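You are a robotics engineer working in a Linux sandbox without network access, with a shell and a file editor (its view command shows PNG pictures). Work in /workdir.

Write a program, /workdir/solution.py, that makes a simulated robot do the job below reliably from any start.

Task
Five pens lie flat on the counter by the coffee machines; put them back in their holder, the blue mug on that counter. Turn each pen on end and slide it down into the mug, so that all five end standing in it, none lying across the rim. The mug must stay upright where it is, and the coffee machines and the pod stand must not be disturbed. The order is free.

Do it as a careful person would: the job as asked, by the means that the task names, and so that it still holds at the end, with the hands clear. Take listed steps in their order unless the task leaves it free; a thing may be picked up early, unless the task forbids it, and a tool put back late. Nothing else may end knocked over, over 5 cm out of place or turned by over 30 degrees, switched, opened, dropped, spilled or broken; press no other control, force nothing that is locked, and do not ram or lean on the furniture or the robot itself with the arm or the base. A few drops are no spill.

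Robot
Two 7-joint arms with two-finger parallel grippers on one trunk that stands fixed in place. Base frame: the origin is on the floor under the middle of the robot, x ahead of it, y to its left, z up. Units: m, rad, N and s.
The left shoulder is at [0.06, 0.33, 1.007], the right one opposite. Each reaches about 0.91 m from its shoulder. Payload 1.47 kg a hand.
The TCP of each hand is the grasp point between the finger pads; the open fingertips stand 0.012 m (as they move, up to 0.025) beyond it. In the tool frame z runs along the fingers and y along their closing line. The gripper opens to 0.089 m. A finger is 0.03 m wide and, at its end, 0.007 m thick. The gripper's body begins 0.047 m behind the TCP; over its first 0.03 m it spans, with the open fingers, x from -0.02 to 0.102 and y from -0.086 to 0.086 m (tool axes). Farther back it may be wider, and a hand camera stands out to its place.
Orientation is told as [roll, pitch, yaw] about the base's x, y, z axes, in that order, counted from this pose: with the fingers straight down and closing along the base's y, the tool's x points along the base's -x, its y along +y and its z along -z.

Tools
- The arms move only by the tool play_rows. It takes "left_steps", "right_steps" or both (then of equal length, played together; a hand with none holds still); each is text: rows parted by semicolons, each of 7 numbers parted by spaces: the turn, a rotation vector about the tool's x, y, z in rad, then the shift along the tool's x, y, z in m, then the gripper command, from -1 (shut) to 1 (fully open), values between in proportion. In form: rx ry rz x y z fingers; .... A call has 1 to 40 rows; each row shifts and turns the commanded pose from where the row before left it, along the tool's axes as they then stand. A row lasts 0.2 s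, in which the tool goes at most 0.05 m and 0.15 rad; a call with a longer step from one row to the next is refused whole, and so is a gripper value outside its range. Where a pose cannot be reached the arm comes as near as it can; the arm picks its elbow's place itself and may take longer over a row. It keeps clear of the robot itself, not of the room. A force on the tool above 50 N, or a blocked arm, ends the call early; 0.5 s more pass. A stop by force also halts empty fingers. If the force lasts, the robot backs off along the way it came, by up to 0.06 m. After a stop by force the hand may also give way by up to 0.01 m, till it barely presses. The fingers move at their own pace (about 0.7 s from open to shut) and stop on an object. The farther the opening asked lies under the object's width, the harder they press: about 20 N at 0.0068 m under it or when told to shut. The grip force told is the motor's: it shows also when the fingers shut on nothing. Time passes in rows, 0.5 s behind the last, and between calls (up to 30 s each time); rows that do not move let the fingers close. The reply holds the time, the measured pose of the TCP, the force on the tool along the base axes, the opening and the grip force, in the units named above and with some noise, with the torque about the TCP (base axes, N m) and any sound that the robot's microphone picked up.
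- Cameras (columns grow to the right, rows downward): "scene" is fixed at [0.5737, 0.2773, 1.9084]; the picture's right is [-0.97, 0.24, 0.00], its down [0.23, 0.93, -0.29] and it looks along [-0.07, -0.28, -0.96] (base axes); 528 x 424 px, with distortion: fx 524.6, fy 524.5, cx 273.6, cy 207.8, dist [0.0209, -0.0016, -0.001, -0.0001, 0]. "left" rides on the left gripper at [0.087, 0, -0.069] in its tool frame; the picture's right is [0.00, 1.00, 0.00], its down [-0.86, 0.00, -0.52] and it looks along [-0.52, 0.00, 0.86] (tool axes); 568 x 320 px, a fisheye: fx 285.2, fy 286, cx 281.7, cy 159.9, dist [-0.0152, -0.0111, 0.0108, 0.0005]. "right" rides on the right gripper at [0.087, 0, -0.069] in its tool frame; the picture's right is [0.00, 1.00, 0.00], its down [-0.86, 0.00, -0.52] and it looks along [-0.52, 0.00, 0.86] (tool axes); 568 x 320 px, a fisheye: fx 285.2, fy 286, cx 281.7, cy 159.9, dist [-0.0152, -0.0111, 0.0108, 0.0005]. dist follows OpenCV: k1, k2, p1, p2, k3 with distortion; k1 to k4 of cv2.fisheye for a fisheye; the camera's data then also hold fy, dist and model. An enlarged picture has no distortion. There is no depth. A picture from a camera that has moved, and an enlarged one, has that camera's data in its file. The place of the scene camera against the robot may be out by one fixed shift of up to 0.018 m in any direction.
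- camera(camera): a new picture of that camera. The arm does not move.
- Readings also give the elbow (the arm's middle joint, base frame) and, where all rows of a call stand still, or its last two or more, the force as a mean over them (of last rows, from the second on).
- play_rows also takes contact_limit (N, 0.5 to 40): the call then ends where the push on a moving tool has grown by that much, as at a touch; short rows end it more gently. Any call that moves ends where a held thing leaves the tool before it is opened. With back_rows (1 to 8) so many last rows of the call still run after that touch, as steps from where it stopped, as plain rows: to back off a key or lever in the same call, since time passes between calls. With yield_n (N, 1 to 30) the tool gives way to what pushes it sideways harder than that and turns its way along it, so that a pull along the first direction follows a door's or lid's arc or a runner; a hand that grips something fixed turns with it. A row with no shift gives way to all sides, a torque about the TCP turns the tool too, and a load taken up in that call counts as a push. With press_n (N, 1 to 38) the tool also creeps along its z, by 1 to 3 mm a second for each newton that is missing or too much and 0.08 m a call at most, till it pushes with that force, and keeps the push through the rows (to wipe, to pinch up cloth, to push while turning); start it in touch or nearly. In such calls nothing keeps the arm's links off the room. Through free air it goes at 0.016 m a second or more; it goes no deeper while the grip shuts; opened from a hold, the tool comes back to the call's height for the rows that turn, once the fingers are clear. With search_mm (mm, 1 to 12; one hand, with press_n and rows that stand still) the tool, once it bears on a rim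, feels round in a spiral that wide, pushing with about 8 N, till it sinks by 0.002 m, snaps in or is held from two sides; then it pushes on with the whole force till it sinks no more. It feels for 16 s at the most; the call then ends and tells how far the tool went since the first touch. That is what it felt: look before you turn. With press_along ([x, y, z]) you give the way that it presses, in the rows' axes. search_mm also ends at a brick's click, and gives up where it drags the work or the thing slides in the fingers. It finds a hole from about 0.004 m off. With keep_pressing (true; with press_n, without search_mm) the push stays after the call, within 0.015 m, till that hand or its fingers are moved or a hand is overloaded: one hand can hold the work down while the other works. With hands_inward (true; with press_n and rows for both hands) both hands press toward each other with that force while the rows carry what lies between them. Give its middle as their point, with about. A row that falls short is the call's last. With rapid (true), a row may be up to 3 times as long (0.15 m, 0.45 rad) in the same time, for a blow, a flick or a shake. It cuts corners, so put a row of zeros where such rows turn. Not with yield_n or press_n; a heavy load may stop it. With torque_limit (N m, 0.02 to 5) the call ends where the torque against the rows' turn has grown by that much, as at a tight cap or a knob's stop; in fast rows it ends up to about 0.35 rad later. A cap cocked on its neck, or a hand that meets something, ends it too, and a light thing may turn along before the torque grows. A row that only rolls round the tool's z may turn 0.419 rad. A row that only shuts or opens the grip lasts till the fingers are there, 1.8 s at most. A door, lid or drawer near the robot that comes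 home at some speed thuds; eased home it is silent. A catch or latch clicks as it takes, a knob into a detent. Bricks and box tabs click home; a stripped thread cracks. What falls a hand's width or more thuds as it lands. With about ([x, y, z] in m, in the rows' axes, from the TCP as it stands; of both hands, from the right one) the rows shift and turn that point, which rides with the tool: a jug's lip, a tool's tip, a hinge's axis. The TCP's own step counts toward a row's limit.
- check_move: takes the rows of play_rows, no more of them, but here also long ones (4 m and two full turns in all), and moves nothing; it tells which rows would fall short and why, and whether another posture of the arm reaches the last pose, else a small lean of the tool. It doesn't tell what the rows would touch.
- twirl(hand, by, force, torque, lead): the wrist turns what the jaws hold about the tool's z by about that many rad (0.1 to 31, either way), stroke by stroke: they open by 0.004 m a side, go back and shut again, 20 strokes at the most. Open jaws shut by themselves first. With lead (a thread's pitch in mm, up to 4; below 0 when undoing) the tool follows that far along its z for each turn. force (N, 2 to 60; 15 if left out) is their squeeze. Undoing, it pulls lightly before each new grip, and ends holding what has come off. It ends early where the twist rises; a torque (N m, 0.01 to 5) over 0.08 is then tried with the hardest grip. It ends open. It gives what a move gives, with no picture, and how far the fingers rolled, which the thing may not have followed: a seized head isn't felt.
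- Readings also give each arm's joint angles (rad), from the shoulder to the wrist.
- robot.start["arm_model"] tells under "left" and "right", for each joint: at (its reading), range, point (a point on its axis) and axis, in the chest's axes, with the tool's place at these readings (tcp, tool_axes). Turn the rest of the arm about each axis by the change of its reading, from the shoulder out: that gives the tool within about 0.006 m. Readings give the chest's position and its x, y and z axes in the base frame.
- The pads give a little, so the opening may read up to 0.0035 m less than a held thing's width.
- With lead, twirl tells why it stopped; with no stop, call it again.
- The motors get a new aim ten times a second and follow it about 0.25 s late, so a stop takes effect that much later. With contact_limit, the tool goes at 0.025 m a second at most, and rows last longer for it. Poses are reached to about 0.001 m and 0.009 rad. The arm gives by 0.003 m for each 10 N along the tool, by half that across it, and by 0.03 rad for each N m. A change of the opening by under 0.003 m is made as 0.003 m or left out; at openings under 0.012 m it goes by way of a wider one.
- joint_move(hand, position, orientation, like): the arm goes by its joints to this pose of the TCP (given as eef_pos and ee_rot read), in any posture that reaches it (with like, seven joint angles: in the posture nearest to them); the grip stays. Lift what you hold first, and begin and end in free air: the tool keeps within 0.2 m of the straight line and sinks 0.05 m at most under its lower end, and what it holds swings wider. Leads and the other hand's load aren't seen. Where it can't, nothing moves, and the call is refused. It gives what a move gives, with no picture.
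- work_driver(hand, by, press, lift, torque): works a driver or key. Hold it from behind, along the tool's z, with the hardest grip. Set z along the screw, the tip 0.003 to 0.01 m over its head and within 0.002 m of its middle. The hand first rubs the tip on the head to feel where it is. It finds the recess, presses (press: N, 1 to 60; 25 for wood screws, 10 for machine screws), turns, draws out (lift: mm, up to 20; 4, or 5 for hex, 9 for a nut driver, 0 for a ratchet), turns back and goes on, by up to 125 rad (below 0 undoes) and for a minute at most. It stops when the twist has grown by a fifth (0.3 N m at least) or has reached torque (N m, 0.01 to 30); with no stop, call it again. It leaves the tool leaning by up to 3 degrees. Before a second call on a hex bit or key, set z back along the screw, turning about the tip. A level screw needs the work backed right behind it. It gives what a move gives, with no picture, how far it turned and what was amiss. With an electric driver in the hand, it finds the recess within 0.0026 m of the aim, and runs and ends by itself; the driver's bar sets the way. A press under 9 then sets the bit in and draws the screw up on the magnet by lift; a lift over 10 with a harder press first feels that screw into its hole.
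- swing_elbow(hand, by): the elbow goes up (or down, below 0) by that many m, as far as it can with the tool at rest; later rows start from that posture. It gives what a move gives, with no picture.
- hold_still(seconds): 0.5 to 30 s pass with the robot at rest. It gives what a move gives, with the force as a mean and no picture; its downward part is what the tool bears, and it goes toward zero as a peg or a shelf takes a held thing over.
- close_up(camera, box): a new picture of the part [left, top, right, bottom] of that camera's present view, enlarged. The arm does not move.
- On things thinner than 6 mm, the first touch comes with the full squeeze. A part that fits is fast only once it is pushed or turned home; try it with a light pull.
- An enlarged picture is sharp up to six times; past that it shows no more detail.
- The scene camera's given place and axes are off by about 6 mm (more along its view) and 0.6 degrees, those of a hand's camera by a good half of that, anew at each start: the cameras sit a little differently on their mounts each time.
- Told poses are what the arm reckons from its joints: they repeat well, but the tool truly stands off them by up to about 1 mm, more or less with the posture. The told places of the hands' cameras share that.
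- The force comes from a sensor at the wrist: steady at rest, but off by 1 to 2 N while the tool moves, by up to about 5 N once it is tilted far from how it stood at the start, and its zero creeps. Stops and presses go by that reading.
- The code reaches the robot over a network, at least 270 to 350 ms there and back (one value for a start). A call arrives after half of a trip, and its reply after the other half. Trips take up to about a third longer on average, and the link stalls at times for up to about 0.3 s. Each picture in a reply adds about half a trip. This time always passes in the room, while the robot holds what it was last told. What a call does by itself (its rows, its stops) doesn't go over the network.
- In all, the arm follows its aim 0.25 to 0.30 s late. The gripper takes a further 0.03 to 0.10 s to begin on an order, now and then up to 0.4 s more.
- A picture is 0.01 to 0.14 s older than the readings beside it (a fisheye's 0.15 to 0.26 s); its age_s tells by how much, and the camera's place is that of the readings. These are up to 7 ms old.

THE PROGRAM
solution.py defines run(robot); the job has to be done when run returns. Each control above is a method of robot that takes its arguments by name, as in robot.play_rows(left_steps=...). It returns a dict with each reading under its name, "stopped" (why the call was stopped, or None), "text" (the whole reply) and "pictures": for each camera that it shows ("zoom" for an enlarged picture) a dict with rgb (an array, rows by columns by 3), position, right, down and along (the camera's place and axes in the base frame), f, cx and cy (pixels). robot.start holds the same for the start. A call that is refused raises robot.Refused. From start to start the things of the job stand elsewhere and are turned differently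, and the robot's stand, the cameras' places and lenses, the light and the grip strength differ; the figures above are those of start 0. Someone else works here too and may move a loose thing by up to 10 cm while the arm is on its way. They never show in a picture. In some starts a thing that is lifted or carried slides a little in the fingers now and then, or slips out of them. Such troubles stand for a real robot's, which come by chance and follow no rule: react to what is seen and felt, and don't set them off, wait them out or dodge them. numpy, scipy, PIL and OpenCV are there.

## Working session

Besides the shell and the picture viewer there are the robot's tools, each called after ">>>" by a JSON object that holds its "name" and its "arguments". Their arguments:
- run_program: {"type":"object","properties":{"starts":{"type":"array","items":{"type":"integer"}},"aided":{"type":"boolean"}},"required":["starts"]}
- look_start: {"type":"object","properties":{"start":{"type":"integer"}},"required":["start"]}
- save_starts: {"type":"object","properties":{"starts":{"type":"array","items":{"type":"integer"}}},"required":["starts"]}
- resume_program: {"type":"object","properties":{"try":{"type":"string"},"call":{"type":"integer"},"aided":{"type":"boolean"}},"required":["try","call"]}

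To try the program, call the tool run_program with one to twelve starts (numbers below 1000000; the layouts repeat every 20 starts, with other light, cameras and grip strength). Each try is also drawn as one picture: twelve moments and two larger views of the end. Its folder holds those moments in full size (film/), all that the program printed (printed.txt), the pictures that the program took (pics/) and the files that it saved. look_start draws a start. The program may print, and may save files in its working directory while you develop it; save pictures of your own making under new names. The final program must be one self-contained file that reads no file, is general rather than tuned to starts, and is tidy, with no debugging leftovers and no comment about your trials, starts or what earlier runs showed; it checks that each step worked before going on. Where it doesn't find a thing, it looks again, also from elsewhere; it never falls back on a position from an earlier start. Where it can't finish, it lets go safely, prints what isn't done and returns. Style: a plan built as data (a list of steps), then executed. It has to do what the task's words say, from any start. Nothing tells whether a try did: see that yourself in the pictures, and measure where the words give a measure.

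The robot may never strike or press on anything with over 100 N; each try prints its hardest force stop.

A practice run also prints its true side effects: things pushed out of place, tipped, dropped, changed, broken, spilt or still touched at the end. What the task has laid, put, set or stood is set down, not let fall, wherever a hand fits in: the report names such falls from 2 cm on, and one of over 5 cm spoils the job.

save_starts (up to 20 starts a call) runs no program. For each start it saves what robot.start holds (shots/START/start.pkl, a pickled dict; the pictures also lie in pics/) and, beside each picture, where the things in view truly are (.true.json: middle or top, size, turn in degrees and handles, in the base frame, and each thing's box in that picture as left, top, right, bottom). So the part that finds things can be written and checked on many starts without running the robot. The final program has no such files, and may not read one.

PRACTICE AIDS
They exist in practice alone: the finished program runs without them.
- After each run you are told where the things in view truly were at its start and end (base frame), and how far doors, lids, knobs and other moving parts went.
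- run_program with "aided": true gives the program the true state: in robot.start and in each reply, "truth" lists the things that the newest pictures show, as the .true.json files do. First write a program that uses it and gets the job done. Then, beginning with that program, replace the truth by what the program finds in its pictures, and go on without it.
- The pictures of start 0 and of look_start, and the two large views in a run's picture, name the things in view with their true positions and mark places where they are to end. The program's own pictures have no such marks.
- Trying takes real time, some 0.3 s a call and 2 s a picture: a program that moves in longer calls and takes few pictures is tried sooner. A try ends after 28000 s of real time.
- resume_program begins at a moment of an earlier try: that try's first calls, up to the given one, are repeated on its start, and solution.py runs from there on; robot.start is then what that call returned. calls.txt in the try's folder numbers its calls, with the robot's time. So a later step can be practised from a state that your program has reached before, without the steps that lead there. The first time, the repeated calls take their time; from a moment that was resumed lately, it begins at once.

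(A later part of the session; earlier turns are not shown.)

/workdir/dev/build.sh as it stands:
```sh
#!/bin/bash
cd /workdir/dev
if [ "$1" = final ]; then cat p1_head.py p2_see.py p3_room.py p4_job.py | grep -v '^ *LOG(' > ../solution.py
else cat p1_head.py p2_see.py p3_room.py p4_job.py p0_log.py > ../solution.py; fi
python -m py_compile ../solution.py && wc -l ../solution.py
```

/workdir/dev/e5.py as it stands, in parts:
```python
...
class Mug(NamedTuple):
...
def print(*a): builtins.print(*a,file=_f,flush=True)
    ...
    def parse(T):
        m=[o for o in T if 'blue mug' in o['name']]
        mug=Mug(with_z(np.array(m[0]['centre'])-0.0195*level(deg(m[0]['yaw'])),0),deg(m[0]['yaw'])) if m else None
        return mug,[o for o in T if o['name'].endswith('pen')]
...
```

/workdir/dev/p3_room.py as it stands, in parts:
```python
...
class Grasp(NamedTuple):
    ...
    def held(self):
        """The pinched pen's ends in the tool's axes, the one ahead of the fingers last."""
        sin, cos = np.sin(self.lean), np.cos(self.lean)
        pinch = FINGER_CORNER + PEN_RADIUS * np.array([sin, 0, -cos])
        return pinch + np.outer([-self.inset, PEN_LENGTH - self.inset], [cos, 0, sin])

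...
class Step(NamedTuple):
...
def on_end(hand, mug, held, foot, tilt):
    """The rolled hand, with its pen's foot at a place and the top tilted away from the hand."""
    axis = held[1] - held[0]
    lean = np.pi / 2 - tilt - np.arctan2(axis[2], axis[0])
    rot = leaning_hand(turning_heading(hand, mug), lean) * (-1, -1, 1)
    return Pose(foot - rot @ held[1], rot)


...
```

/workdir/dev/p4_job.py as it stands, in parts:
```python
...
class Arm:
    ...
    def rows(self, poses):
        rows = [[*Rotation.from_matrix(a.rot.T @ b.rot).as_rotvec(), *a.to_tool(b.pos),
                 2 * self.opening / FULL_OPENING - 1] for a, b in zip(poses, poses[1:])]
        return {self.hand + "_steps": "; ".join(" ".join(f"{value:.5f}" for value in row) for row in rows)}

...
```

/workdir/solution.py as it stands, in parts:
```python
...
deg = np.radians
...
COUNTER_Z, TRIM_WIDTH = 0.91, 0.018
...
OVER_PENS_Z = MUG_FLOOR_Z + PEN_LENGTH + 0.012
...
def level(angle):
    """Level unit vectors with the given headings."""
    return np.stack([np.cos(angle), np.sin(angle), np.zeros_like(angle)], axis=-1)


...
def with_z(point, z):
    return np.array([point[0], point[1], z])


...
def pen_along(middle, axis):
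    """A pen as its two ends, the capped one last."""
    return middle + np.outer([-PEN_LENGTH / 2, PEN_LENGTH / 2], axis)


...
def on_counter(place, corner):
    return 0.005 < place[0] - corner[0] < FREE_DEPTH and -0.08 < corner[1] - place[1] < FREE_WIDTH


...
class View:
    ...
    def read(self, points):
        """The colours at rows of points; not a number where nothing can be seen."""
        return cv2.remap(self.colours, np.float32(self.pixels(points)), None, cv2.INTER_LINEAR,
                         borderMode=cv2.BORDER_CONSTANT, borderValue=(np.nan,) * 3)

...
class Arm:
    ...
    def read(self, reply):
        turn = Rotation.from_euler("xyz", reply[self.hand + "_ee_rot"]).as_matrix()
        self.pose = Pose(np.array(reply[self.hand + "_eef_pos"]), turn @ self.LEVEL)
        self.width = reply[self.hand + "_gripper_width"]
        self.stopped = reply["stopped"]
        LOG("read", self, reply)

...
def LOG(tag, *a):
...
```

```bash
cd /workdir/dev; cat p2_see.py
```

```text
# ---------------------------------------------------------------- seeing

class View:
    """One picture, freed of its camera's colour cast, to be read at points of the room."""

    def __init__(self, picture, eye_error=(0, 0, 0)):
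        self.camera = picture
        self.eye = np.add(picture["position"], eye_error)
        self.axes = np.array([picture[name] for name in ("right", "down", "along")])
        rgb = picture["rgb"].astype(np.float32)
        pale = rgb.min(axis=2)
        grey = np.median(rgb[pale >= np.percentile(pale, 60)], axis=0)
        self.colours = cv2.GaussianBlur(rgb / np.maximum(grey, 1), (0, 0), 0.6)

    def pixels(self, points):
        x, y, z = np.moveaxis(np.float32((points - self.eye) @ self.axes.T), -1, 0)
        off_axis = np.hypot(x, y) + 1e-9
        dist = self.camera.get("dist", np.zeros(4))
        if self.camera.get("model") == "fisheye":
            radius, terms = np.arctan2(off_axis, z), dist[:4]
        else:
            radius, terms = np.minimum(off_axis / np.maximum(z, 1e-3), 1.5), dist[:2]
        scale = radius * np.polyval(np.float32([*terms[::-1], 1]), radius ** 2) / off_axis
        return np.stack([self.camera["cx"] + self.camera["f"] * scale * x,
                         self.camera["cy"] + self.camera.get("fy", self.camera["f"]) * scale * y], axis=-1)

    def hide(self, points):
        """Blank out the part of the picture that a convex body covers."""
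        mask = np.zeros(self.colours.shape[:2], np.uint8)
        cv2.fillConvexPoly(mask, cv2.convexHull(np.int32(self.pixels(points).round())), 1)
        self.colours[mask > 0] = np.nan

    def read(self, points):
        """The colours at rows of points; not a number where nothing can be seen."""
        return cv2.remap(self.colours, np.float32(self.pixels(points)), None, cv2.INTER_LINEAR,
                         borderMode=cv2.BORDER_CONSTANT, borderValue=(np.nan,) * 3)

    def blueness(self, points):
        """About 1 on the mug's glaze and 0 on grey things."""
        red, green, blue = np.moveaxis(self.read(points), -1, 0)
        return np.clip((blue - np.maximum(red, green)) / (0.15 * blue + 0.2), 0, 1.2)

    def woodiness(self, points):
        """About 1 on the counter's wooden border and 0 on grey things."""
        red, _, blue = np.moveaxis(self.read(points), -1, 0)
        return np.clip((red - blue) / (0.4 * red + 0.05), 0, 1)


def mean_seen(values, axis, least=0.5):
    """The mean of what could be seen, drawn toward zero where that is under the least share."""
    return np.nan_to_num(values).mean(axis) / np.maximum(np.isfinite(values).mean(axis), least)


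def mount_error(sightings):
    """How far a hand's camera sits off its told place, by the outline of the wide open fingers."""
    outline = np.array([(0.015, 0.007, -0.003), (0.015, 0.007, 0.0097), (0.015, 0, 0.0097),
                        (-0.015, 0, 0.0097), (-0.015, 0, -0.013)]) + (0, FULL_OPENING / 2, 0)
    edge = np.vstack([np.linspace(a, b, 10)[1:-1] for a, b in zip(outline, outline[1:])])
    outward = np.repeat([(0, 1, 0), (0, 0, 1), (0, -0.7, 0.7), (-0.7, -0.7, 0)], 8, axis=0)
    edge, outward = (np.vstack([half, half * (1, -1, 1)]) for half in (edge, outward))
    error = np.zeros(3)
    for margin, reach, step in ((0.0015, 0.01, 0.001), (0.0006, 0.0012, 0.0003)):
        errors = grid(*(around(part, reach, step) for part in error))
        contrast = 0
        for view, pose in sightings:
            inside, outside = (view.read(pose.to_base(edge + way * margin * outward - errors[:, None])).mean(axis=2)
                               for way in (-1, 1))
            contrast += mean_seen((outside - inside) / (outside + inside + 0.1), 1)
        error = errors[contrast.argmax()]
    return error


def find_corner(views):
    """The front left corner of the counter, where its two wooden borders meet, or None."""
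    def border(outward, line, offsets):
        places = line + np.multiply.outer(offsets, outward)[:, None]
        rise = mean_seen(np.hstack([view.woodiness(places + 0.005 * outward) - view.woodiness(places - 0.005 * outward)
                                    for view in views]), 1, 0.2)
        return offsets[rise.argmax()], rise.max()

    back, front_fit = border(-AHEAD, grid([0], around(0, 0.2, 0.005), [COUNTER_Z]), -around(0.6, 0.25, 0.002))
    left, left_fit = border(LEFT, grid(around(0.13 - back, 0.07, 0.005), [0], [COUNTER_Z]), around(0.3, 0.25, 0.002))
    return np.array([-back - TRIM_WIDTH, left, COUNTER_Z]) if min(front_fit, left_fit) > 0.3 else None


def mug_match(view, middles, margin):
    """For a mug at each of these places: how much bluer its outline is inside than outside."""
    facing = heading_of(view.eye - middles)[:, None]
    near, far, sides = np.arange(-60, 61, 10), np.arange(90, 271, 10), np.tile([-85, 85], 8)
    heights = np.repeat(np.linspace(COUNTER_Z + 0.02, RIM_Z - 0.01, 8), 2)

    def blue(radius, angles, z):
        return view.blueness(middles[:, None] + radius * level(facing + deg(angles)) + np.multiply.outer(z, UP))

    return mean_seen(np.hstack([
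        blue(MUG_BORE + margin, near, RIM_Z) - blue(MUG_BORE - margin, near, RIM_Z),
        blue((MUG_BORE + MUG_RADIUS) / 2, far, RIM_Z)
        - (blue(MUG_BORE - margin, far, RIM_Z) + blue(MUG_RADIUS + margin, far, RIM_Z)) / 2,
        blue(MUG_RADIUS - margin, sides, heights) - blue(MUG_RADIUS + margin, sides, heights)]), 1, 0.6)


def locate_mug(view, near, reach):
    """Where a view shows the mug's axis within reach of a place, or None."""
    for margin, step in ((0.007, 0.005), (0.004, 0.0015), (0.0025, 0.0005)):
        middles = grid(around(near[0], reach, step), around(near[1], reach, step), [0])
        near, reach = middles[mug_match(view, middles, margin).argmax()], 2 * step
    LOG("mug", near, mug_match(view, near[None], 0.004)[0])
    return near if mug_match(view, near[None], 0.004)[0] > 0.3 else None


def find_mug(views, corner):
    """Where on the counter the views show the mug's axis, or None."""
    places = [locate_mug(view, corner + FREE_MIDDLE, FREE_WIDTH / 2) for view in views]
    places = [place for place in places if place is not None]
    return np.median(places, axis=0) if places else None


def find_handle(views, middle):
    """The heading of the mug's handle, in views that have the mug's body blanked out."""
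    headings = deg(np.arange(0, 360, 3.0))
    lines = np.array([handle_line(middle, heading) for heading in headings])
    return headings[sum(np.nansum(view.blueness(lines) - 0.4, axis=1) for view in views).argmax()]


def pen_match(view, middle, axis, side, alongs, acrosses):
    """The signs of a barrel, of a cap, and of a barrel too long, for pens at a grid of offsets.

    A barrel is a stripe paler than both its sides, a cap a dark one of another colour than they.
    """
    along_step, across_step = alongs[1] - alongs[0], acrosses[1] - acrosses[0]
    stations = np.arange(-PEN_LENGTH / 2 - 0.01, PEN_LENGTH / 2 - 1e-6, along_step) + along_step / 2
    lanes = around(0, 0.0095, across_step)
    line = middle + np.outer(alongs[0] + stations[0] + along_step * np.arange(len(alongs) + len(stations) - 1), axis)
    slant = unit(line - view.eye) @ axis        # seen aslant, the pen's skin lies farther along than its axis
    line += np.outer(0.8 * PEN_RADIUS * np.clip(slant / np.sqrt(1.001 - slant ** 2), -2, 2), axis)
    across = acrosses[0] + lanes[0] + across_step * np.arange(len(acrosses) + len(lanes) - 1)
    strip = np.log(view.read(line[:, None] + np.outer(across, side)) + 0.1)
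    strip = sliding_window_view(strip, len(lanes), axis=1)
    inner, *sides = (strip[..., where].mean(axis=-1) for where in (abs(lanes) < 0.0042, lanes > 0.0065, lanes < -0.0065))
    pale = inner.min(axis=-1)
    barrel = np.minimum(np.tanh((pale - np.min(sides, axis=-1)).min(axis=0) / 0.12), (pale + 0.7) / 0.3)
    cap = np.minimum(np.tanh(np.linalg.norm(inner - sides, axis=-1).min(axis=0) / 0.5), (-0.25 - pale) / 0.3)
    beyond, on_cap = stations < -PEN_LENGTH / 2, stations > PEN_LENGTH / 2 - CAP_LENGTH
    return [mean_seen(sliding_window_view(np.maximum(signs, -0.3), len(stations), axis=0)[..., where], -1, 0.6)
            for signs, where in ((barrel, ~beyond & ~on_cap), (cap, on_cap), (barrel, beyond))]


def lying_matches(view, middle, headings, reach, steps):
    """Scores, middles and headings of the lying pens that a view suggests around a middle."""
    alongs, acrosses = around(0, reach, steps[0]), around(0, reach, steps[1])
    for heading in headings:
        axis, side = level(heading), level(heading + np.pi / 2)
        barrel, cap, beyond = pen_match(view, middle, axis, side, alongs, acrosses)
        score = (barrel + cap + np.minimum(barrel, cap)) / 3 - 0.1 * np.maximum(beyond, 0)
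        for i, j in np.argwhere((score > 0.3) & (score == ndimage.maximum_filter(score, 7))):
            yield score[i, j], middle + alongs[i] * axis + acrosses[j] * side, heading


def refine_pen(view, pen, reach, swing):
    """The score and the ends of the lying pen that fits best near a given one; no fit scores 0."""
    score, middle, heading = 0, pen.mean(axis=0), heading_of(pen[1] - pen[0])
    for turn, steps in ((deg(2), (0.002, 0.001)), (deg(0.5), (0.001, 0.0005))):
        score, middle, heading = max(lying_matches(view, middle, around(heading, swing, turn), reach, steps),
                                     key=itemgetter(0), default=(0, middle, heading))
        reach, swing = 0.004, turn
    return score, pen_along(middle, level(heading))


def distinct(finds, margin):
    """Of scored pens, the best one at each place."""
    kept = []
    for score, pen in sorted(finds, key=itemgetter(0), reverse=True):
        if all((segment_distance(np.linspace(*pen, 15), *other) < margin).mean() < 0.6 for _, other in kept):
            kept.append((score, pen))
    return kept


def find_pens(view, corner):
    """The scores and the ends of the pens that a view shows lying on the counter."""
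    matches = lying_matches(view, corner + FREE_MIDDLE, deg(np.arange(0, 360, 4.0)), 0.38, (0.005, 0.002))
    finds = [(score, pen_along(place, level(heading))) for score, place, heading in matches if on_counter(place, corner)]
    return [refine_pen(view, pen, 0.006, deg(4)) for _, pen in distinct(finds, 0.012)[:10]]


def held_pen(view, pose, grasp):
    """A held pen's ends in the tool's axes, after any turn between the pads that a view shows."""
    def fit(pen, overlong):
        ends = pose.to_base(pen)
        barrel, cap, beyond = pen_match(view, ends.mean(axis=0), grasp.sense * unit(ends[1] - ends[0]), pose.rot[:, 1],
                                        np.array([0, 0.001]), around(0, 0.002, 0.001))
        return (0.7 * barrel + 0.3 * cap if grasp.sense > 0 else barrel - overlong * beyond)[0].max()

    held = grasp.held()
    pinch = held[0] + grasp.inset * unit(held[1] - held[0])
    askew, drooping = np.outer(deg(around(0, 12, 1)), (1, 0, 0)), np.outer(deg(np.arange(-8, 30, 0.5)), (0, -1, 0))
    for turns, overlong in ((askew, 0), (drooping, 0.25)):
        pens = [pinch + Rotation.from_rotvec(turn).apply(held - pinch) for turn in turns]
        scores = [fit(pen, overlong) - 0.05 * np.linalg.norm(turn) for pen, turn in zip(pens, turns)]
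        if max(scores) > 0.4:
            held = pens[np.argmax(scores)]
    LOG("held", max(scores), *((held - grasp.held())[1] * 1000))
    return held
```

```bash
cd /workdir/dev; cat p3_room.py
```

```text
# ---------------------------------------------------------------- clearance

def hand_boxes(opening):
    """The hand as boxes, by their lowest and highest corners in the tool's axes."""
    half = opening / 2
    return np.array([
        [(-0.015, half, -0.020), (0.015, half + 0.013, 0.025)],                 # fingers
        [(-0.015, -half - 0.013, -0.020), (0.015, -half, 0.025)],
        [(-0.015, -half - 0.032, -0.035), (0.015, half + 0.032, -0.014)],       # links
        [(-0.012, -half - 0.056, -0.070), (0.012, half + 0.056, -0.030)],       # knuckles
        [(-0.022, -0.057, -0.090), (0.037, 0.057, -0.046)],                     # body
        [(-0.038, -0.057, -0.160), (0.040, 0.057, -0.090)],
        [(-0.056, -0.021, -0.122), (-0.030, 0.021, -0.078)],
        [(0.035, -0.020, -0.125), (0.117, 0.020, -0.060)],                      # camera
        [(-0.050, -0.050, -0.300), (0.050, 0.050, -0.160)],                     # wrist
    ])


def box_surface(low, high, spacing):
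    points = grid(*(np.linspace(a, b, int((b - a) / spacing) + 2) for a, b in zip(low, high)))
    return points[(np.isclose(points, low) | np.isclose(points, high)).any(axis=1)]


def balls(points, radius):
    return np.column_stack([points, np.full(len(points), radius)])


def pen_balls(pens):
    return np.vstack([np.empty((0, 4))] + [balls(np.linspace(*pen, 20), PEN_RADIUS) for pen in pens])


def solid_balls(scene, hand):
    """All that a hand must keep clear of, but for the lying pens."""
    other = park_pose(other_hand(hand))
    return np.vstack([
        balls(mug_wall(scene.mug, MUG_RADIUS - 0.002, 8), 0.002),
        balls(handle_line(scene.mug, scene.handle), 0.008),
        *([balls(pen_tops(scene.mug), PEN_RADIUS)] if scene.standing else []),
        *(balls(scene.corner + box_surface(*box, 0.025), 0.008) for box in FIXTURES),
        *(balls(other.to_base(box_surface(*box, 0.04)), 0.03) for box in hand_boxes(PICK_OPENING))])


def is_clear(path, opening, obstacles, margin, held=None):
    """Whether the hand stays a margin away from the obstacle balls, and its pen out of them."""
    low, high = np.moveaxis(hand_boxes(opening), 1, 0)
    for pose in [path[0], *interpolate(path, 0.012, 0.15)]:
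        points = pose.to_tool(obstacles[:, :3])
        near = (np.abs(points - (0.03, 0, -0.08)) < (0.15, 0.13, 0.27)).all(axis=1)
        points, radii = points[near], obstacles[near, 3]
        gaps = np.linalg.norm(points[:, None] - np.clip(points[:, None], low, high), axis=2)
        if (gaps < radii[:, None] + margin).any():
            return False
        if held is not None and (segment_distance(points, *held) < radii + PEN_RADIUS / 2).any():
            return False
    return True


def other_hand(hand):
    return "right" if hand == "left" else "left"


def shoulder(hand):
    return np.array([0.06, 0.33 * SIDE[hand], 1.007])


def within_reach(hand, pose):
    """A quick test of the distance from shoulder to wrist, ahead of asking the robot."""
    along = pose.rot[:, 2]
    wrist = pose.pos - WRIST_LENGTH * along - shoulder(hand)
    beside = np.linalg.norm(wrist - (wrist @ along) * along)
    return np.hypot(wrist @ along, beside - WRIST_OFFSET) < ARM_REACH


def park_pose(hand):
    """Clear of the counter and of the other arm's work, with the camera on the counter."""
    return Pose(np.array([0.45, 0.28 * SIDE[hand], PARK_Z]), leaning_hand(-SIDE[hand] * deg(18), deg(48)))


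LOOKOUTS = [(hand, Pose(np.array([0.54, y * SIDE[hand], 1.17]), leaning_hand(0, deg(45))))
            for y in (0.2, 0.05) for hand in SIDE]


# ---------------------------------------------------------------- planning

class Scene(NamedTuple):
    corner: np.ndarray      # the counter's front left corner
    mug: np.ndarray         # a point of the mug's axis, at height zero
    handle: float           # the heading of its handle
    pens: list              # the lying pens, each as its two ends
    standing: int           # how many pens are in the mug


class Grasp(NamedTuple):
    hand: str
    sense: int              # 1 where the fingers point toward the cap, -1 where away from it
    inset: float            # from the pen's end behind the fingers to the pinch
    lean: float             # of the fingers, from straight down
    skew: float             # of the hand's heading against the pen's; shutting takes it out

    def pose(self, pen):
        """The hand with its fingers on the counter on both sides of a pen."""
        axis = self.sense * unit(pen[1] - pen[0])
        rot = leaning_hand(heading_of(axis) + self.skew, self.lean)
        pinch = pen.mean(axis=0) + (self.inset - PEN_LENGTH / 2) * axis
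        return Pose(with_z(pinch, COUNTER_Z) - rot @ FINGER_CORNER, rot)

    def hover(self, pen):
        """The hand above that, where its camera sees all of the pen."""
        return self._replace(inset=END_INSET).pose(pen).at_height(CARRY_Z)

    def held(self):
        """The pinched pen's ends in the tool's axes, the one ahead of the fingers last."""
        sin, cos = np.sin(self.lean), np.cos(self.lean)
        pinch = FINGER_CORNER + PEN_RADIUS * np.array([sin, 0, -cos])
        return pinch + np.outer([-self.inset, PEN_LENGTH - self.inset], [cos, 0, sin])

    def cost(self, pen):
        pose = self.pose(pen)
        twist = wrap(heading_of(pose.rot[:, 2]) - heading_of(pose.pos - shoulder(self.hand)))
        return abs(twist) + 2 * abs(self.lean - deg(45)) + 3 * abs(self.skew) + 3 * abs(self.inset - PEN_LENGTH / 2)


class Transfer(NamedTuple):
    """How one pen is taken up and carried."""
    pen: np.ndarray
    grasp: Grasp
    opening: float          # of the fingers on the way down
    lift: list              # shifts of the hand from where it pinched, up to the carrying height
    carry: list             # poses from there on


class Step(NamedTuple):
    action: str             # a method of Job
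    subject: object


TURNING_GRASPS = [Grasp(*choice) for choice in itertools.product(
    SIDE, (1, -1), [END_INSET], deg([45, 40, 50]), deg([0, 15, -15, 30, -30]))]
SHIFTING_GRASPS = [Grasp(*choice) for choice in itertools.product(
    SIDE, (1, -1), (0.01, 0.03, 0.05, 0.07, 0.095, 0.12, 0.13),
    deg([45, 55, 30, 15]), deg([0, 15, -15, 30, -30, 45, -45]))]

# The fingers' opening, their margin from solid things and that from other pens; the best first.
ROOMS = [(PICK_OPENING, 0.008, 0.004), (PICK_OPENING, 0.003, 0.0015), (0.019, 0.003, -0.003), (0.04, 0.003, 0)]


def turning_heading(hand, mug):
    """The hand's heading toward the mug, as it leaves the wrist room for half a roll."""
    return heading_of(mug - shoulder(hand)) + SIDE[hand] * deg(15)


def on_end(hand, mug, held, foot, tilt):
    """The rolled hand, with its pen's foot at a place and the top tilted away from the hand."""
    axis = held[1] - held[0]
    lean = np.pi / 2 - tilt - np.arctan2(axis[2], axis[0])
    rot = leaning_hand(turning_heading(hand, mug), lean) * (-1, -1, 1)
    return Pose(foot - rot @ held[1], rot)


def without(pens, pen):
    return [other for other in pens if other is not pen]


def turning_paths(scene, grasp):
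    """Ways to roll a pen on end beside the mug and raise it: low, and well in from the counter's edge."""
    side = SIDE[grasp.hand]
    for depth, beside in itertools.product((0.14, 0.11, 0.08), (0.15, 0.18)):
        spot = scene.corner[0] + depth, scene.mug[1] + beside * side
        low, high = (on_end(grasp.hand, scene.mug, grasp.held(), with_z(spot, z), 0) for z in (COUNTER_Z + 0.03, OVER_PENS_Z))
        yield [low.rolled(-side * np.pi), low.rolled(-side * np.pi / 2), low, high]


def lifts(scene, pose):
    """Ways up from a pinch: in from the counter's edge first, or out from under something."""
    inward = max(scene.corner[0] + 0.05 - pose.pos[0], 0) * AHEAD
    for rise, slide in [(0.025, inward), (0.025, 0 * inward), *((0.004, 0.06 * level(deg(a))) for a in range(0, 360, 45))]:
        yield [rise * UP, rise * UP + slide, (CARRY_Z - pose.pos[2]) * UP + slide]


def ways_up(scene, grasps, opening, margin, pen_margin):
    """The transfers, so far without a carry, that take up a lying pen; the easiest first."""
    solids = {hand: solid_balls(scene, hand) for hand in SIDE}
    for grasp, pen in sorted(itertools.product(grasps, scene.pens), key=lambda pair: pair[0].cost(pair[1])):
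        pose, solid, others = grasp.pose(pen), solids[grasp.hand], pen_balls(without(scene.pens, pen))
        descent = [pose, pose.at_height(CARRY_Z)]
        if (pose.rot[0, 2] > -0.2 and all(within_reach(grasp.hand, end) for end in descent)
                and is_clear([pose], opening, pen_balls([pen]), 0.002)
                and is_clear([pose], opening, others, pen_margin, grasp.held() if grasp.skew else None)
                and is_clear(descent, opening, solid, margin)):
            for lift in lifts(scene, pose):
                if is_clear([pose, *map(pose.shifted, lift)], 2 * PEN_RADIUS, solid, margin, grasp.held()):
                    yield Transfer(pen, grasp, opening, lift, [])
                    break


def free_places(scene, transfer):
    """Poses in which a hand can lay its pen where it is easy to take; nearest to that hand first."""
    grasp, others = transfer.grasp, without(scene.pens, transfer.pen)
    obstacles = np.vstack([solid_balls(scene, grasp.hand), pen_balls(others)])
    middles = grid(scene.corner[0] + np.array([0.11, 0.14]), scene.corner[1] - np.arange(0.07, 0.54, 0.02), [PEN_Z])
    handy = scene.mug[1] + 0.18 * SIDE[grasp.hand]
    for middle in sorted(middles, key=lambda middle: abs(middle[1] - handy)):
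        pen = pen_along(middle, grasp.sense * AHEAD)
        place = grasp._replace(skew=0).pose(pen)
        if (all(segment_distance(np.linspace(*pen, 15), *other).min() > 0.04 for other in others)
                and np.linalg.norm((middle - scene.mug)[:2]) > 0.15
                and is_clear([place, place.at_height(CARRY_Z)], PICK_OPENING, obstacles, 0.015, grasp.held())):
            yield place, pen


def next_steps(scene, is_feasible):
    """The steps for one pen, into the mug or else to a better place, and the scene they leave."""
    for room in ROOMS:
        for transfer in ways_up(scene, TURNING_GRASPS, *room):
            grasp, others = transfer.grasp, without(scene.pens, transfer.pen)
            entry = [on_end(grasp.hand, scene.mug, grasp.held(), with_z(scene.mug, z), tilt)
                     for z, tilt in ((OVER_PENS_Z, 0), (RIM_Z, TILT), (MUG_FLOOR_Z, TILT))]
            for carry in turning_paths(scene, grasp):
                transfer = transfer._replace(carry=carry)
                if is_feasible(scene, transfer, entry):
                    return ([Step(action, transfer) for action in ("reach", "pinch", "carry", "aim", "stand", "withdraw")],
                            scene._replace(pens=others, standing=scene.standing + 1))
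        for transfer in ways_up(scene, SHIFTING_GRASPS, *room):
            for place, pen in itertools.islice(free_places(scene, transfer), 1):
                transfer = transfer._replace(carry=[place.at_height(CARRY_Z), place.shifted(LAY_HEIGHT * UP)])
                if is_feasible(scene, transfer, [place]):
                    return ([Step(action, transfer) for action in ("reach", "pinch", "carry", "lay", "withdraw")],
                            scene._replace(pens=without(scene.pens, transfer.pen) + [pen]))
    return [], scene


def make_plan(scene, is_feasible):
    """The list of steps that clears the counter of pens, as far as ways are found."""
    plan = []
    for _ in range(2 * len(scene.pens)):
        steps, scene = next_steps(scene, is_feasible)
        if not steps:
            break
        plan += [*steps, Step("check", scene)]
    return plan
```

```bash
cd /workdir/dev; cat p4_job.py
```

```text
# ---------------------------------------------------------------- the arms

class Arm:
    """One arm with its gripper and camera, moved along paths of poses."""

    LEVEL = np.diag([-1.0, 1.0, -1.0])      # the tool's axes at roll, pitch and yaw zero
    ELBOW_UP = [0.1, -0.3, 0.1, 2.0, -0.3, 0.6, 0.4]

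    def __init__(self, robot, hand):
        self.robot, self.hand = robot, hand
        self.opening, self.eye_error = FULL_OPENING, None
        self.read(robot.start)
        self.start_sighting = View(robot.start["pictures"][hand]), self.pose

    def read(self, reply):
        turn = Rotation.from_euler("xyz", reply[self.hand + "_ee_rot"]).as_matrix()
        self.pose = Pose(np.array(reply[self.hand + "_eef_pos"]), turn @ self.LEVEL)
        self.width = reply[self.hand + "_gripper_width"]
        self.stopped = reply["stopped"]
        LOG("read", self, reply)

    def picture(self):
        return self.robot.camera(camera=self.hand)["pictures"][self.hand]

    def calibrate(self):
        """Find how the camera sits, by the fingers while they are still wide open."""
        self.eye_error = mount_error([self.start_sighting, (View(self.picture()), self.pose)])
        LOG("eye", self.hand, self.eye_error * 1000)
        self.grip(PICK_OPENING)

    def look(self):
        """A view from the hand's camera, with the fingers blanked out."""
        view = View(self.picture(), self.pose.rot @ self.eye_error)
        for box in hand_boxes(self.width)[:3]:
            view.hide(self.pose.to_base(grid(*box.T)))
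        LOG("look", self, view)
        return view

    def rows(self, poses):
        rows = [[*Rotation.from_matrix(a.rot.T @ b.rot).as_rotvec(), *a.to_tool(b.pos),
                 2 * self.opening / FULL_OPENING - 1] for a, b in zip(poses, poses[1:])]
        return {self.hand + "_steps": "; ".join(" ".join(f"{value:.5f}" for value in row) for row in rows)}

    def can_follow(self, path):
        """Whether the robot says that the arm gets along this path from where it is."""
        try:
            text = self.robot.check_move(**self.rows([self.pose, *path]))["text"]
            LOG("check", self.hand, text)
            return "fall short" not in text
        except self.robot.Refused as refusal:
            LOG("check refused", str(refusal))
            return False

    def play(self, path, speed=0.15, **options):
        """Follow a path till its end or till something stops the arm."""
        poses = [self.pose, *interpolate([self.pose, *path], 0.2 * speed, min(0.14, speed))]
        for first in range(0, len(poses) - 1, 40):
            self.read(self.robot.play_rows(**self.rows(poses[first:first + 41]), **options))
            if self.stopped:
                break

    def move(self, path, speed=0.15):
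        """Follow a path through free air."""
        self.play(path, speed)
        self.expect(path[-1])

    def feel(self, path, force, speed=0.025):
        """Follow a path slowly, till its end or till a touch of that force."""
        self.play(path, speed, contact_limit=force)

    def expect(self, pose):
        if self.stopped or self.pose.distance(pose) > 0.008:
            raise Setback(f"the {self.hand} arm did not get there ({self.stopped or 'out of reach'})")

    def grip(self, opening):
        self.opening = opening
        self.play([self.pose])

    def holds_pen(self):
        return self.opening == SHUT and 0.006 < self.width < 0.015

    def park(self):
        """Swing from free air to the parking pose, ending with the wrist unwound."""
        pose = park_pose(self.hand)
        angles = Rotation.from_matrix(pose.rot @ self.LEVEL).as_euler("xyz")
        self.read(self.robot.joint_move(hand=self.hand, position=pose.pos.tolist(), orientation=angles.tolist(),
                                        like=self.ELBOW_UP))
        self.expect(pose)

    def retreat(self):
        """Take the empty hand back along its fingers, up, in toward the shoulder, and park it."""
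        back = self.pose.shifted(0.03 * UP - 0.01 * self.pose.rot[:, 2])
        self.play([back, back.shifted(-0.05 * back.rot[:, 2])], 0.08)
        self.opening = PICK_OPENING
        home = shoulder(self.hand) + 0.42 * level(heading_of(self.pose.pos - shoulder(self.hand)))
        self.play([self.pose.at_height(max(self.pose.pos[2], CARRY_Z)), Pose(with_z(home, PARK_Z), self.pose.rot)])
        self.park()


# ---------------------------------------------------------------- the job

class Job:
    """What is known of the scene, and the actions that the steps of a plan name."""

    def __init__(self, robot):
        self.robot = robot
        self.arms = {hand: Arm(robot, hand) for hand in SIDE}
        self.scene = Scene(None, None, None, [], 0)
        self.failed = []            # the transfers that ended in a setback
        self.held = None            # the ends of the pen in the hand, in the tool's axes
        self.way = []               # the poses by which that pen came from the counter

    def clear_hands(self):
        """Lay any held pen back where it came from, and have both hands parked and ready."""
        for arm in self.arms.values():
            if arm.eye_error is None:
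                arm.park()
                arm.calibrate()
            if arm.holds_pen():
                nearest = 1 + np.argmin([arm.pose.distance(pose) for pose in self.way[1:]])
                arm.move(self.way[nearest:0:-1], 0.1)
                arm.feel([self.way[0].shifted(-0.002 * UP)], 3)
            if arm.opening == SHUT:
                arm.grip(RELEASE_OPENING)
            if arm.pose.distance(park_pose(arm.hand)) > 0.02:
                arm.retreat()

    def looks(self):
        """Ever more views of the counter: from the parked hands, then from other places."""
        yield [arm.look() for arm in self.arms.values()]
        for hand, pose in LOOKOUTS:
            arm = self.arms[hand]
            arm.move([pose])
            view = arm.look()
            arm.park()
            yield [view]

    def overhead_view(self, mug):
        """A view from the fixed camera, its place corrected by where it shows the mug."""
        picture = self.robot.camera(camera="scene")["pictures"]["scene"]
        seen = locate_mug(View(picture), mug, 0.04)
        return View(picture, (0, 0, 0) if seen is None else mug - seen)

    def survey(self):
        """Find the counter, the mug and the lying pens, looking on for as long as something is missing."""
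        looks, standing, finds = self.looks(), self.scene.standing, []
        for views in itertools.accumulate(looks):
            corner = find_corner(views)
            mug = None if corner is None else find_mug(views, corner)
            if mug is not None:
                break
        else:
            raise Setback("the mug on its counter was not found")
        views.append(self.overhead_view(mug))
        for further in itertools.chain([views], looks):
            for view in further:
                view.hide(mug_outline(mug, standing))
                finds = distinct(finds + find_pens(view, corner), 0.015)
            LOG("finds", [(round(s, 2), *np.round(p.mean(0)[:2], 3), round(np.degrees(heading_of(p[1] - p[0])))) for s, p in finds[:7]])
            sure = [pen for score, pen in finds[:PEN_COUNT] if score > 0.7]
            if len(sure) + standing >= PEN_COUNT:
                break
        standing = min(standing, PEN_COUNT - len(sure))
        likely = [pen for score, pen in finds[:PEN_COUNT - standing] if score > 0.5]
        self.scene = Scene(corner, mug, find_handle(views, mug), sure or likely, standing)
        LOG("scene", corner, mug, np.degrees(self.scene.handle), len(self.scene.pens), standing)

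    def is_feasible(self, scene, transfer, last):
        """Whether a transfer that ends by these poses has not failed yet, is clear and is within reach."""
        grasp, pen = transfer.grasp, transfer.pen
        down = grasp.pose(pen)
        lift = [down.shifted(by) for by in transfer.lift]
        path = [grasp.hover(pen), down.at_height(CARRY_Z), down, *lift, *transfer.carry, *last]
        return (not any(tried.grasp == grasp and is_same(tried.pen, pen) for tried in self.failed)
                and all(within_reach(grasp.hand, pose) for pose in path)
                and is_clear([lift[-1], *transfer.carry], 2 * PEN_RADIUS, solid_balls(scene, grasp.hand),
                             0.008, grasp.held())
                and self.arms[grasp.hand].can_follow(path))

    def plan(self):
        """The steps that are left; a grasp that failed comes up again only when there is no other."""
        plan = make_plan(self.scene, self.is_feasible)
        if self.failed and not plan:
            self.failed.clear()
            return self.plan()
        return plan

    def execute(self, plan):
        for action, subject in plan:
            LOG("step", action, subject)
            try:
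                getattr(self, action)(subject)
            except (Setback, self.robot.Refused):
                if isinstance(subject, Transfer):
                    self.failed.append(subject)
                raise

    def sight_pen(self, arm, pen, reach, least_score):
        """The pen as a hand's camera now shows it, within reach of where it was."""
        view = arm.look()
        view.hide(mug_outline(self.scene.mug, self.scene.standing))
        score, seen = refine_pen(view, pen, reach, deg(8))
        LOG("sight", score, (seen - pen)[:, :2].ravel() * 1000)
        if score < least_score:
            raise Setback("a pen is no longer where it was")
        return seen

    def reach(self, transfer):
        """See from above just where the pen lies, and bring the open fingers down over it."""
        grasp, arm = transfer.grasp, self.arms[transfer.grasp.hand]
        arm.opening = transfer.opening
        arm.move([grasp.hover(transfer.pen)])
        pen = self.sight_pen(arm, transfer.pen, 0.02, 0.55)
        high, low = grasp.pose(pen).at_height(CARRY_Z), grasp.pose(pen).shifted(0.012 * UP)
        if not is_clear([high, low], arm.opening, solid_balls(self.scene, arm.hand), 0):
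            raise Setback("there is no room for the hand at a pen")
        arm.move([high])
        arm.feel([low], 6)
        arm.expect(low)
        if grasp.inset == END_INSET:
            self.sight_pen(arm, pen, 0.008, 0.35)

    def pinch(self, transfer):
        """Feel down to the counter and shut the fingers; anew where they ride up on a pen that lies askew."""
        arm = self.arms[transfer.grasp.hand]
        down = arm.pose.at_height(transfer.grasp.pose(transfer.pen).pos[2])
        for _ in range(3):
            if arm.opening == SHUT:
                arm.grip(transfer.opening)
            arm.feel([down.shifted(-0.004 * UP)], 3, 0.012)
            if arm.pose.pos[2] > down.pos[2] + 0.005:
                raise Setback("a finger came down on something")
            arm.play([arm.pose.shifted(0.0008 * UP)])
            height = arm.pose.pos[2]
            arm.grip(SHUT)
            LOG("rise", (arm.pose.pos[2] - height) * 1000, (height - down.pos[2]) * 1000)
            if arm.pose.pos[2] < height + 0.0006:
                break
        if not arm.holds_pen():
            raise Setback("the fingers shut on no pen")
        self.way = [arm.pose, *map(arm.pose.shifted, transfer.lift), *transfer.carry]

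    def carry(self, transfer):
        """Lift the pen and take it along its way."""
        arm = self.arms[transfer.grasp.hand]
        arm.move(self.way[1:1 + len(transfer.lift)], 0.08)
        arm.move(transfer.carry)
        if not arm.holds_pen():
            raise Setback("a pen slipped out of the fingers")

    def foot_at(self, hand, spot, z, tilt):
        """The hand with its pen's foot at a height over a spot of the mug's floor."""
        return on_end(hand, self.scene.mug, self.held, with_z(self.scene.mug[:2] + spot, z), tilt)

    def aim(self, transfer):
        """See how the pen hangs, dip its foot into the mug, and see from there just where the mug is."""
        hand, spot = transfer.grasp.hand, FOOT_SPOTS[self.scene.standing]
        arm = self.arms[hand]
        self.held = held_pen(arm.look(), arm.pose, transfer.grasp)
        self.way.append(self.foot_at(hand, spot, OVER_PENS_Z, 0))
        arm.move(self.way[-1:], 0.1)
        arm.feel([self.foot_at(hand, spot, RIM_Z - 0.015, TILT)], 2.5)
        for witness in (arm, self.arms[other_hand(hand)]):
            mug = locate_mug(witness.look(), self.scene.mug, 0.015)
            LOG("aim", witness.hand, None if mug is None else (mug - self.scene.mug) * 1000)
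            if mug is not None:
                self.scene = self.scene._replace(mug=mug)
                return
        raise Setback("the mug is no longer where it was")

    def stand(self, transfer):
        """Feel down to the mug's floor, at another spot where a pen is in the way, and let go."""
        hand = transfer.grasp.hand
        arm = self.arms[hand]
        for most_gap, spot in itertools.product((0.012, 0.04), FOOT_SPOTS[self.scene.standing:]):
            arm.feel([self.foot_at(hand, spot, z, TILT) for z in (RIM_Z - 0.02, MUG_FLOOR_Z - 0.012)], 2.5)
            foot_z = arm.pose.to_base(self.held[1])[2]
            LOG("gap", spot, (foot_z - MUG_FLOOR_Z) * 1000, arm.stopped)
            if foot_z < (MUG_FLOOR_Z + most_gap if arm.holds_pen() else RIM_Z):
                arm.grip(RELEASE_OPENING)
                self.scene = self.scene._replace(standing=self.scene.standing + 1)
                return
            if not arm.holds_pen():
                raise Setback("a pen slipped out of the fingers")
            arm.move([self.foot_at(hand, spot, OVER_PENS_Z, TILT)], 0.08)
        raise Setback("a pen finds no way down in the mug")

    def lay(self, transfer):
        """Feel down to the counter and let go."""
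        arm, place = self.arms[transfer.grasp.hand], transfer.carry[-1].shifted(-LAY_HEIGHT * UP)
        arm.feel([place.shifted(-0.004 * UP)], 3, 0.015)
        if arm.pose.pos[2] > place.pos[2] + 0.01:
            raise Setback("something lies where a pen was to be laid")
        arm.grip(RELEASE_OPENING)

    def withdraw(self, transfer):
        self.arms[transfer.grasp.hand].retreat()

    def check(self, expected):
        """Look whether the pens and the mug are as the plan has them by now."""
        self.survey()
        if not (len(self.scene.pens) == len(expected.pens)
                and all(any(is_same(pen, other) for other in self.scene.pens) for pen in expected.pens)
                and np.linalg.norm(self.scene.mug - expected.mug) < 0.01):
            raise Setback("things do not lie as planned")


def run(robot):
    job = Job(robot)
    for _ in range(MOST_PLANS):
        try:
            job.clear_hands()
            job.survey()
            plan = job.plan()
            job.execute(plan)
            if not plan or job.scene.standing == PEN_COUNT:
                break
        except (Setback, robot.Refused) as setback:
            print(f"Setback: {setback}.")
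            LOG("SETBACK", str(setback))
    try:
        job.clear_hands()
    except (Setback, robot.Refused) as setback:
        print(f"Not done: the hands are not parked, as {setback}.")
    missing = PEN_COUNT - job.scene.standing
    print(f"Not done: {missing} of the pens not stood in the mug." if missing else "All pens stand in the mug.")
```

```bash
cd /workdir/dev; cat p0_log.py | head -60; ./build.sh final; awk 'length > 120 {print FILENAME": "FNR": "length}' ../solution.py; python -m pyflakes ../solution.py 2>&1 | head; python - <<'E'
import re,ast,collections
src=open('/workdir/solution.py').read()
t=ast.parse(src)
names=collections.Counter(re.findall(r'[A-Za-z_]\w*',src))
for n in ast.walk(t):
    if isinstance(n,(ast.FunctionDef,ast.ClassDef)) and names[n.name]<2: print('def',n.name)
    if isinstance(n,ast.Name) and isinstance(n.ctx,ast.Store) and names[n.id]<2: print('var',n.id)
    if isinstance(n,ast.FunctionDef):
        used={m.id for m in ast.walk(n) if isinstance(m,ast.Name) and isinstance(m.ctx,ast.Load)}
        for a in n.args.args:
            if a.arg not in used and a.arg!='self': print('arg',n.name,a.arg)
        for m in ast.walk(n):
            if isinstance(m,ast.Name) and isinstance(m.ctx,ast.Store) and m.id not in used and m.id!='_': print('local',n.name,m.id)
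E
```

```text
import pickle as _pk
_f = open('log.txt', 'w')
def _fmt(x):
    if isinstance(x, np.ndarray): return str(np.round(x, 4).tolist())
    if isinstance(x, (float, np.floating)): return '%.3f' % x
    if isinstance(x, (list, tuple)): return '(' + ' '.join(_fmt(y) for y in x) + ')'
    return str(x)[:200]
_last = {}
def LOG(tag, *a):
    if tag == 'read':
        arm, r = a
        a = (r['clock'], arm.hand, arm.pose.pos, np.round(r[arm.hand + '_joint angles'], 2), arm.width, np.array(r[arm.hand + '_force']), arm.stopped)
        print(tag, *map(_fmt, a), file=_f, flush=True)
        for o in r.get('truth', []):
            if o['name'].endswith('pen') or 'blue mug' in o['name']:
                now = (*np.round(o['centre'], 3).tolist(), o['yaw'], o['tilt'])
                if _last.get(o['name']) != now:
                    print('      T', o['name'], now, (np.round(arm.pose.to_tool(o['centre']) * 1000) if arm.opening == SHUT else ''), file=_f, flush=True)
                _last[o['name']] = now
        return
    if tag == 'look':
        arm, v = a
        a = (arm.hand, arm.pose.pos, np.round(Rotation.from_matrix(arm.pose.rot).as_rotvec(), 4), arm.width)
    if tag == 'step':
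        action, s = a
        if isinstance(s, Transfer):
            g = s.grasp
            a = (action.upper(),) + ((g.hand, g.sense, g.inset, round(np.degrees(g.lean)), round(np.degrees(g.skew)), s.pen.mean(0), s.lift[1], s.opening, s.carry[-1].pos) if action == 'reach' else ())
        else: a = (action.upper(),)
    print(tag, *map(_fmt, a), file=_f, flush=True)
931 ../solution.py
../solution.py: 312: 121
../solution.py: 354: 121
../solution.py: 545: 126
../solution.py: 552: 123
../solution.py: 597: 123
python3.13: No module named pyflakes
def run
```

```bash
cd /workdir/dev; cat ed.py; python - <<'E'
def sub(f,a,b):
    s=open(f).read(); assert s.count(a)==1,(f,a,s.count(a)); open(f,'w').write(s.replace(a,b))
sub('p2_see.py','''    inner, *sides = (strip[..., where].mean(axis=-1) for where in (abs(lanes) < 0.0042, lanes > 0.0065, lanes < -0.0065))
''','''    inner = strip[..., abs(lanes) < 0.0042].mean(axis=-1)
    sides = [strip[..., way * lanes > 0.0065].mean(axis=-1) for way in (1, -1)]
''')
sub('p2_see.py','''    finds = [(score, pen_along(place, level(heading))) for score, place, heading in matches if on_counter(place, corner)]
''','''    finds = [(score, pen_along(place, level(heading)))
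             for score, place, heading in matches if on_counter(place, corner)]
''')
sub('p3_room.py','''        low, high = (on_end(grasp.hand, scene.mug, grasp.held(), with_z(spot, z), 0) for z in (COUNTER_Z + 0.03, OVER_PENS_Z))
''','''        low, high = (on_end(grasp.hand, scene.mug, grasp.held(), with_z(spot, z), 0)
                     for z in (COUNTER_Z + 0.03, OVER_PENS_Z))
''')
sub('p3_room.py','''    for rise, slide in [(0.025, inward), (0.025, 0 * inward), *((0.004, 0.06 * level(deg(a))) for a in range(0, 360, 45))]:
''','''    outward = [(0.004, slide) for slide in 0.06 * level(deg(np.arange(0, 360, 45)))]
    for rise, slide in [(0.025, inward), (0.025, np.zeros(3)), *outward]:
''')
sub('p3_room.py','''                    return ([Step(action, transfer) for action in ("reach", "pinch", "carry", "aim", "stand", "withdraw")],
''','''                    return ([Step(action, transfer) for action in INTO_MUG],
''')
sub('p3_room.py','''                    return ([Step(action, transfer) for action in ("reach", "pinch", "carry", "lay", "withdraw")],
''','''                    return ([Step(action, transfer) for action in TO_BETTER_PLACE],
''')
sub('p3_room.py','''TURNING_GRASPS = [''','''INTO_MUG = ["reach", "pinch", "carry", "aim", "stand", "withdraw"]
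TO_BETTER_PLACE = ["reach", "pinch", "carry", "lay", "withdraw"]

TURNING_GRASPS = [''')
sub('p4_job.py','''            text = self.robot.check_move(**self.rows([self.pose, *path]))["text"]
            LOG("check", self.hand, text)
            return "fall short" not in text
        except self.robot.Refused as refusal:
            LOG("check refused", str(refusal))
            return False
''','''            return "fall short" not in self.robot.check_move(**self.rows([self.pose, *path]))["text"]
        except self.robot.Refused:
            return False
''')
sub('p4_job.py','''    print(f"Not done: {missing} of the pens not stood in the mug." if missing else "All pens stand in the mug.")''',
'''    print(f"Not done: {missing} of the pens could not be stood in the mug." if missing else "All pens are in the mug.")''')
E
./build.sh final; awk 'length > 120 {print FILENAME": "FNR": "length}' ../solution.py; grep -n "LOG" ../solution.py; sed -n 1,40p t_plan.py; ls ../runs | tail; ls ..
```

```text
def sub(f,a,b):
    s=open(f).read(); assert s.count(a)==1,(f,s.count(a),a); open(f,'w').write(s.replace(a,b))
def between(f,a,b,new):
    s=open(f).read(); i=s.index(a); j=s.index(b,i) if b else len(s); open(f,'w').write(s[:i]+new+s[j:])
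937 ../solution.py
for f in('p1_head.py','p2_see.py','p3_room.py'): exec(open(f).read())
import json,time,sys
def truth_scene(k):
    T=json.load(open(f'../shots/{k}/pics/000_scene.true.json')); T=T if isinstance(T,list) else T.get('things',T)
    for c in('left','right'):
        U=json.load(open(f'../shots/{k}/pics/000_{c}.true.json')); U=U if isinstance(U,list) else U.get('things',U); T=T+U
    red=[o for o in T if o['name']=='red pen'][0]; m=[o for o in T if 'blue mug' in o['name']][0]
    corner=with_z(red['centre'],COUNTER_Z)+(-0.16,0.19,0); o=corner-(0.575,0.31,0.91)
    pens=[pen_along(o+(0.735,y,PEN_Z),AHEAD) for y in(0.12,0.18,0.24)]+[pen_along(o+(0.625,y,PEN_Z),-AHEAD) for y in(-0.158,-0.218)]
    return Scene(corner,with_z(np.array(m['centre'])-0.0195*level(deg(m['yaw'])),0),deg(m['yaw']),pens,0)
why=[]
def feas(scene,t,last):
    g=t.grasp; pose=g.pose(t.pen); path=[pose.shifted(t.lift[-1]),*t.carry]
    ok=is_clear(path,2*PEN_RADIUS,solid_balls(scene,g.hand),0.008,g.held()); r=all(within_reach(g.hand,p) for p in path+last)
    if not(ok and r): why.append('c' if not ok else 'r')
    return ok and r
def show(plan):
    out=[]
    for a,b in zip(plan,plan[2:]):
        if a.action=='pinch':
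            g=a.subject.grasp; out.append('%s%s y%.2f'%('SHIFT ' if b.action=='lay' else '',g.hand[0],a.subject.pen.mean(0)[1])+(' in%.0f'%(g.inset*1000) if g.inset!=END_INSET else '')+(' L%.0f'%np.degrees(g.lean) if abs(g.lean-deg(45))>1e-6 else '')+(' S%.0f'%np.degrees(g.skew) if g.skew else ''))
    return ' | '.join(out)
if __name__=='__main__':
  for k in range(20):
    s=truth_scene(k); t=time.time(); why.clear(); plan=make_plan(s,feas)
    print(k,np.round(s.mug[:2],3),round(np.degrees(s.handle)),'%.1fs'%(time.time()-t),len(plan[-1].subject.pens),show(plan),''.join(why))
012_start42
012_start43
012_start46
012_start50
012_start51
012_start52
012_start54
013_start60
013_start65
013_start67
__pycache__
dev
m0.png
m1.png
m_drop.png
m_move.png
pics
runs
shots
solution.py
start0
```

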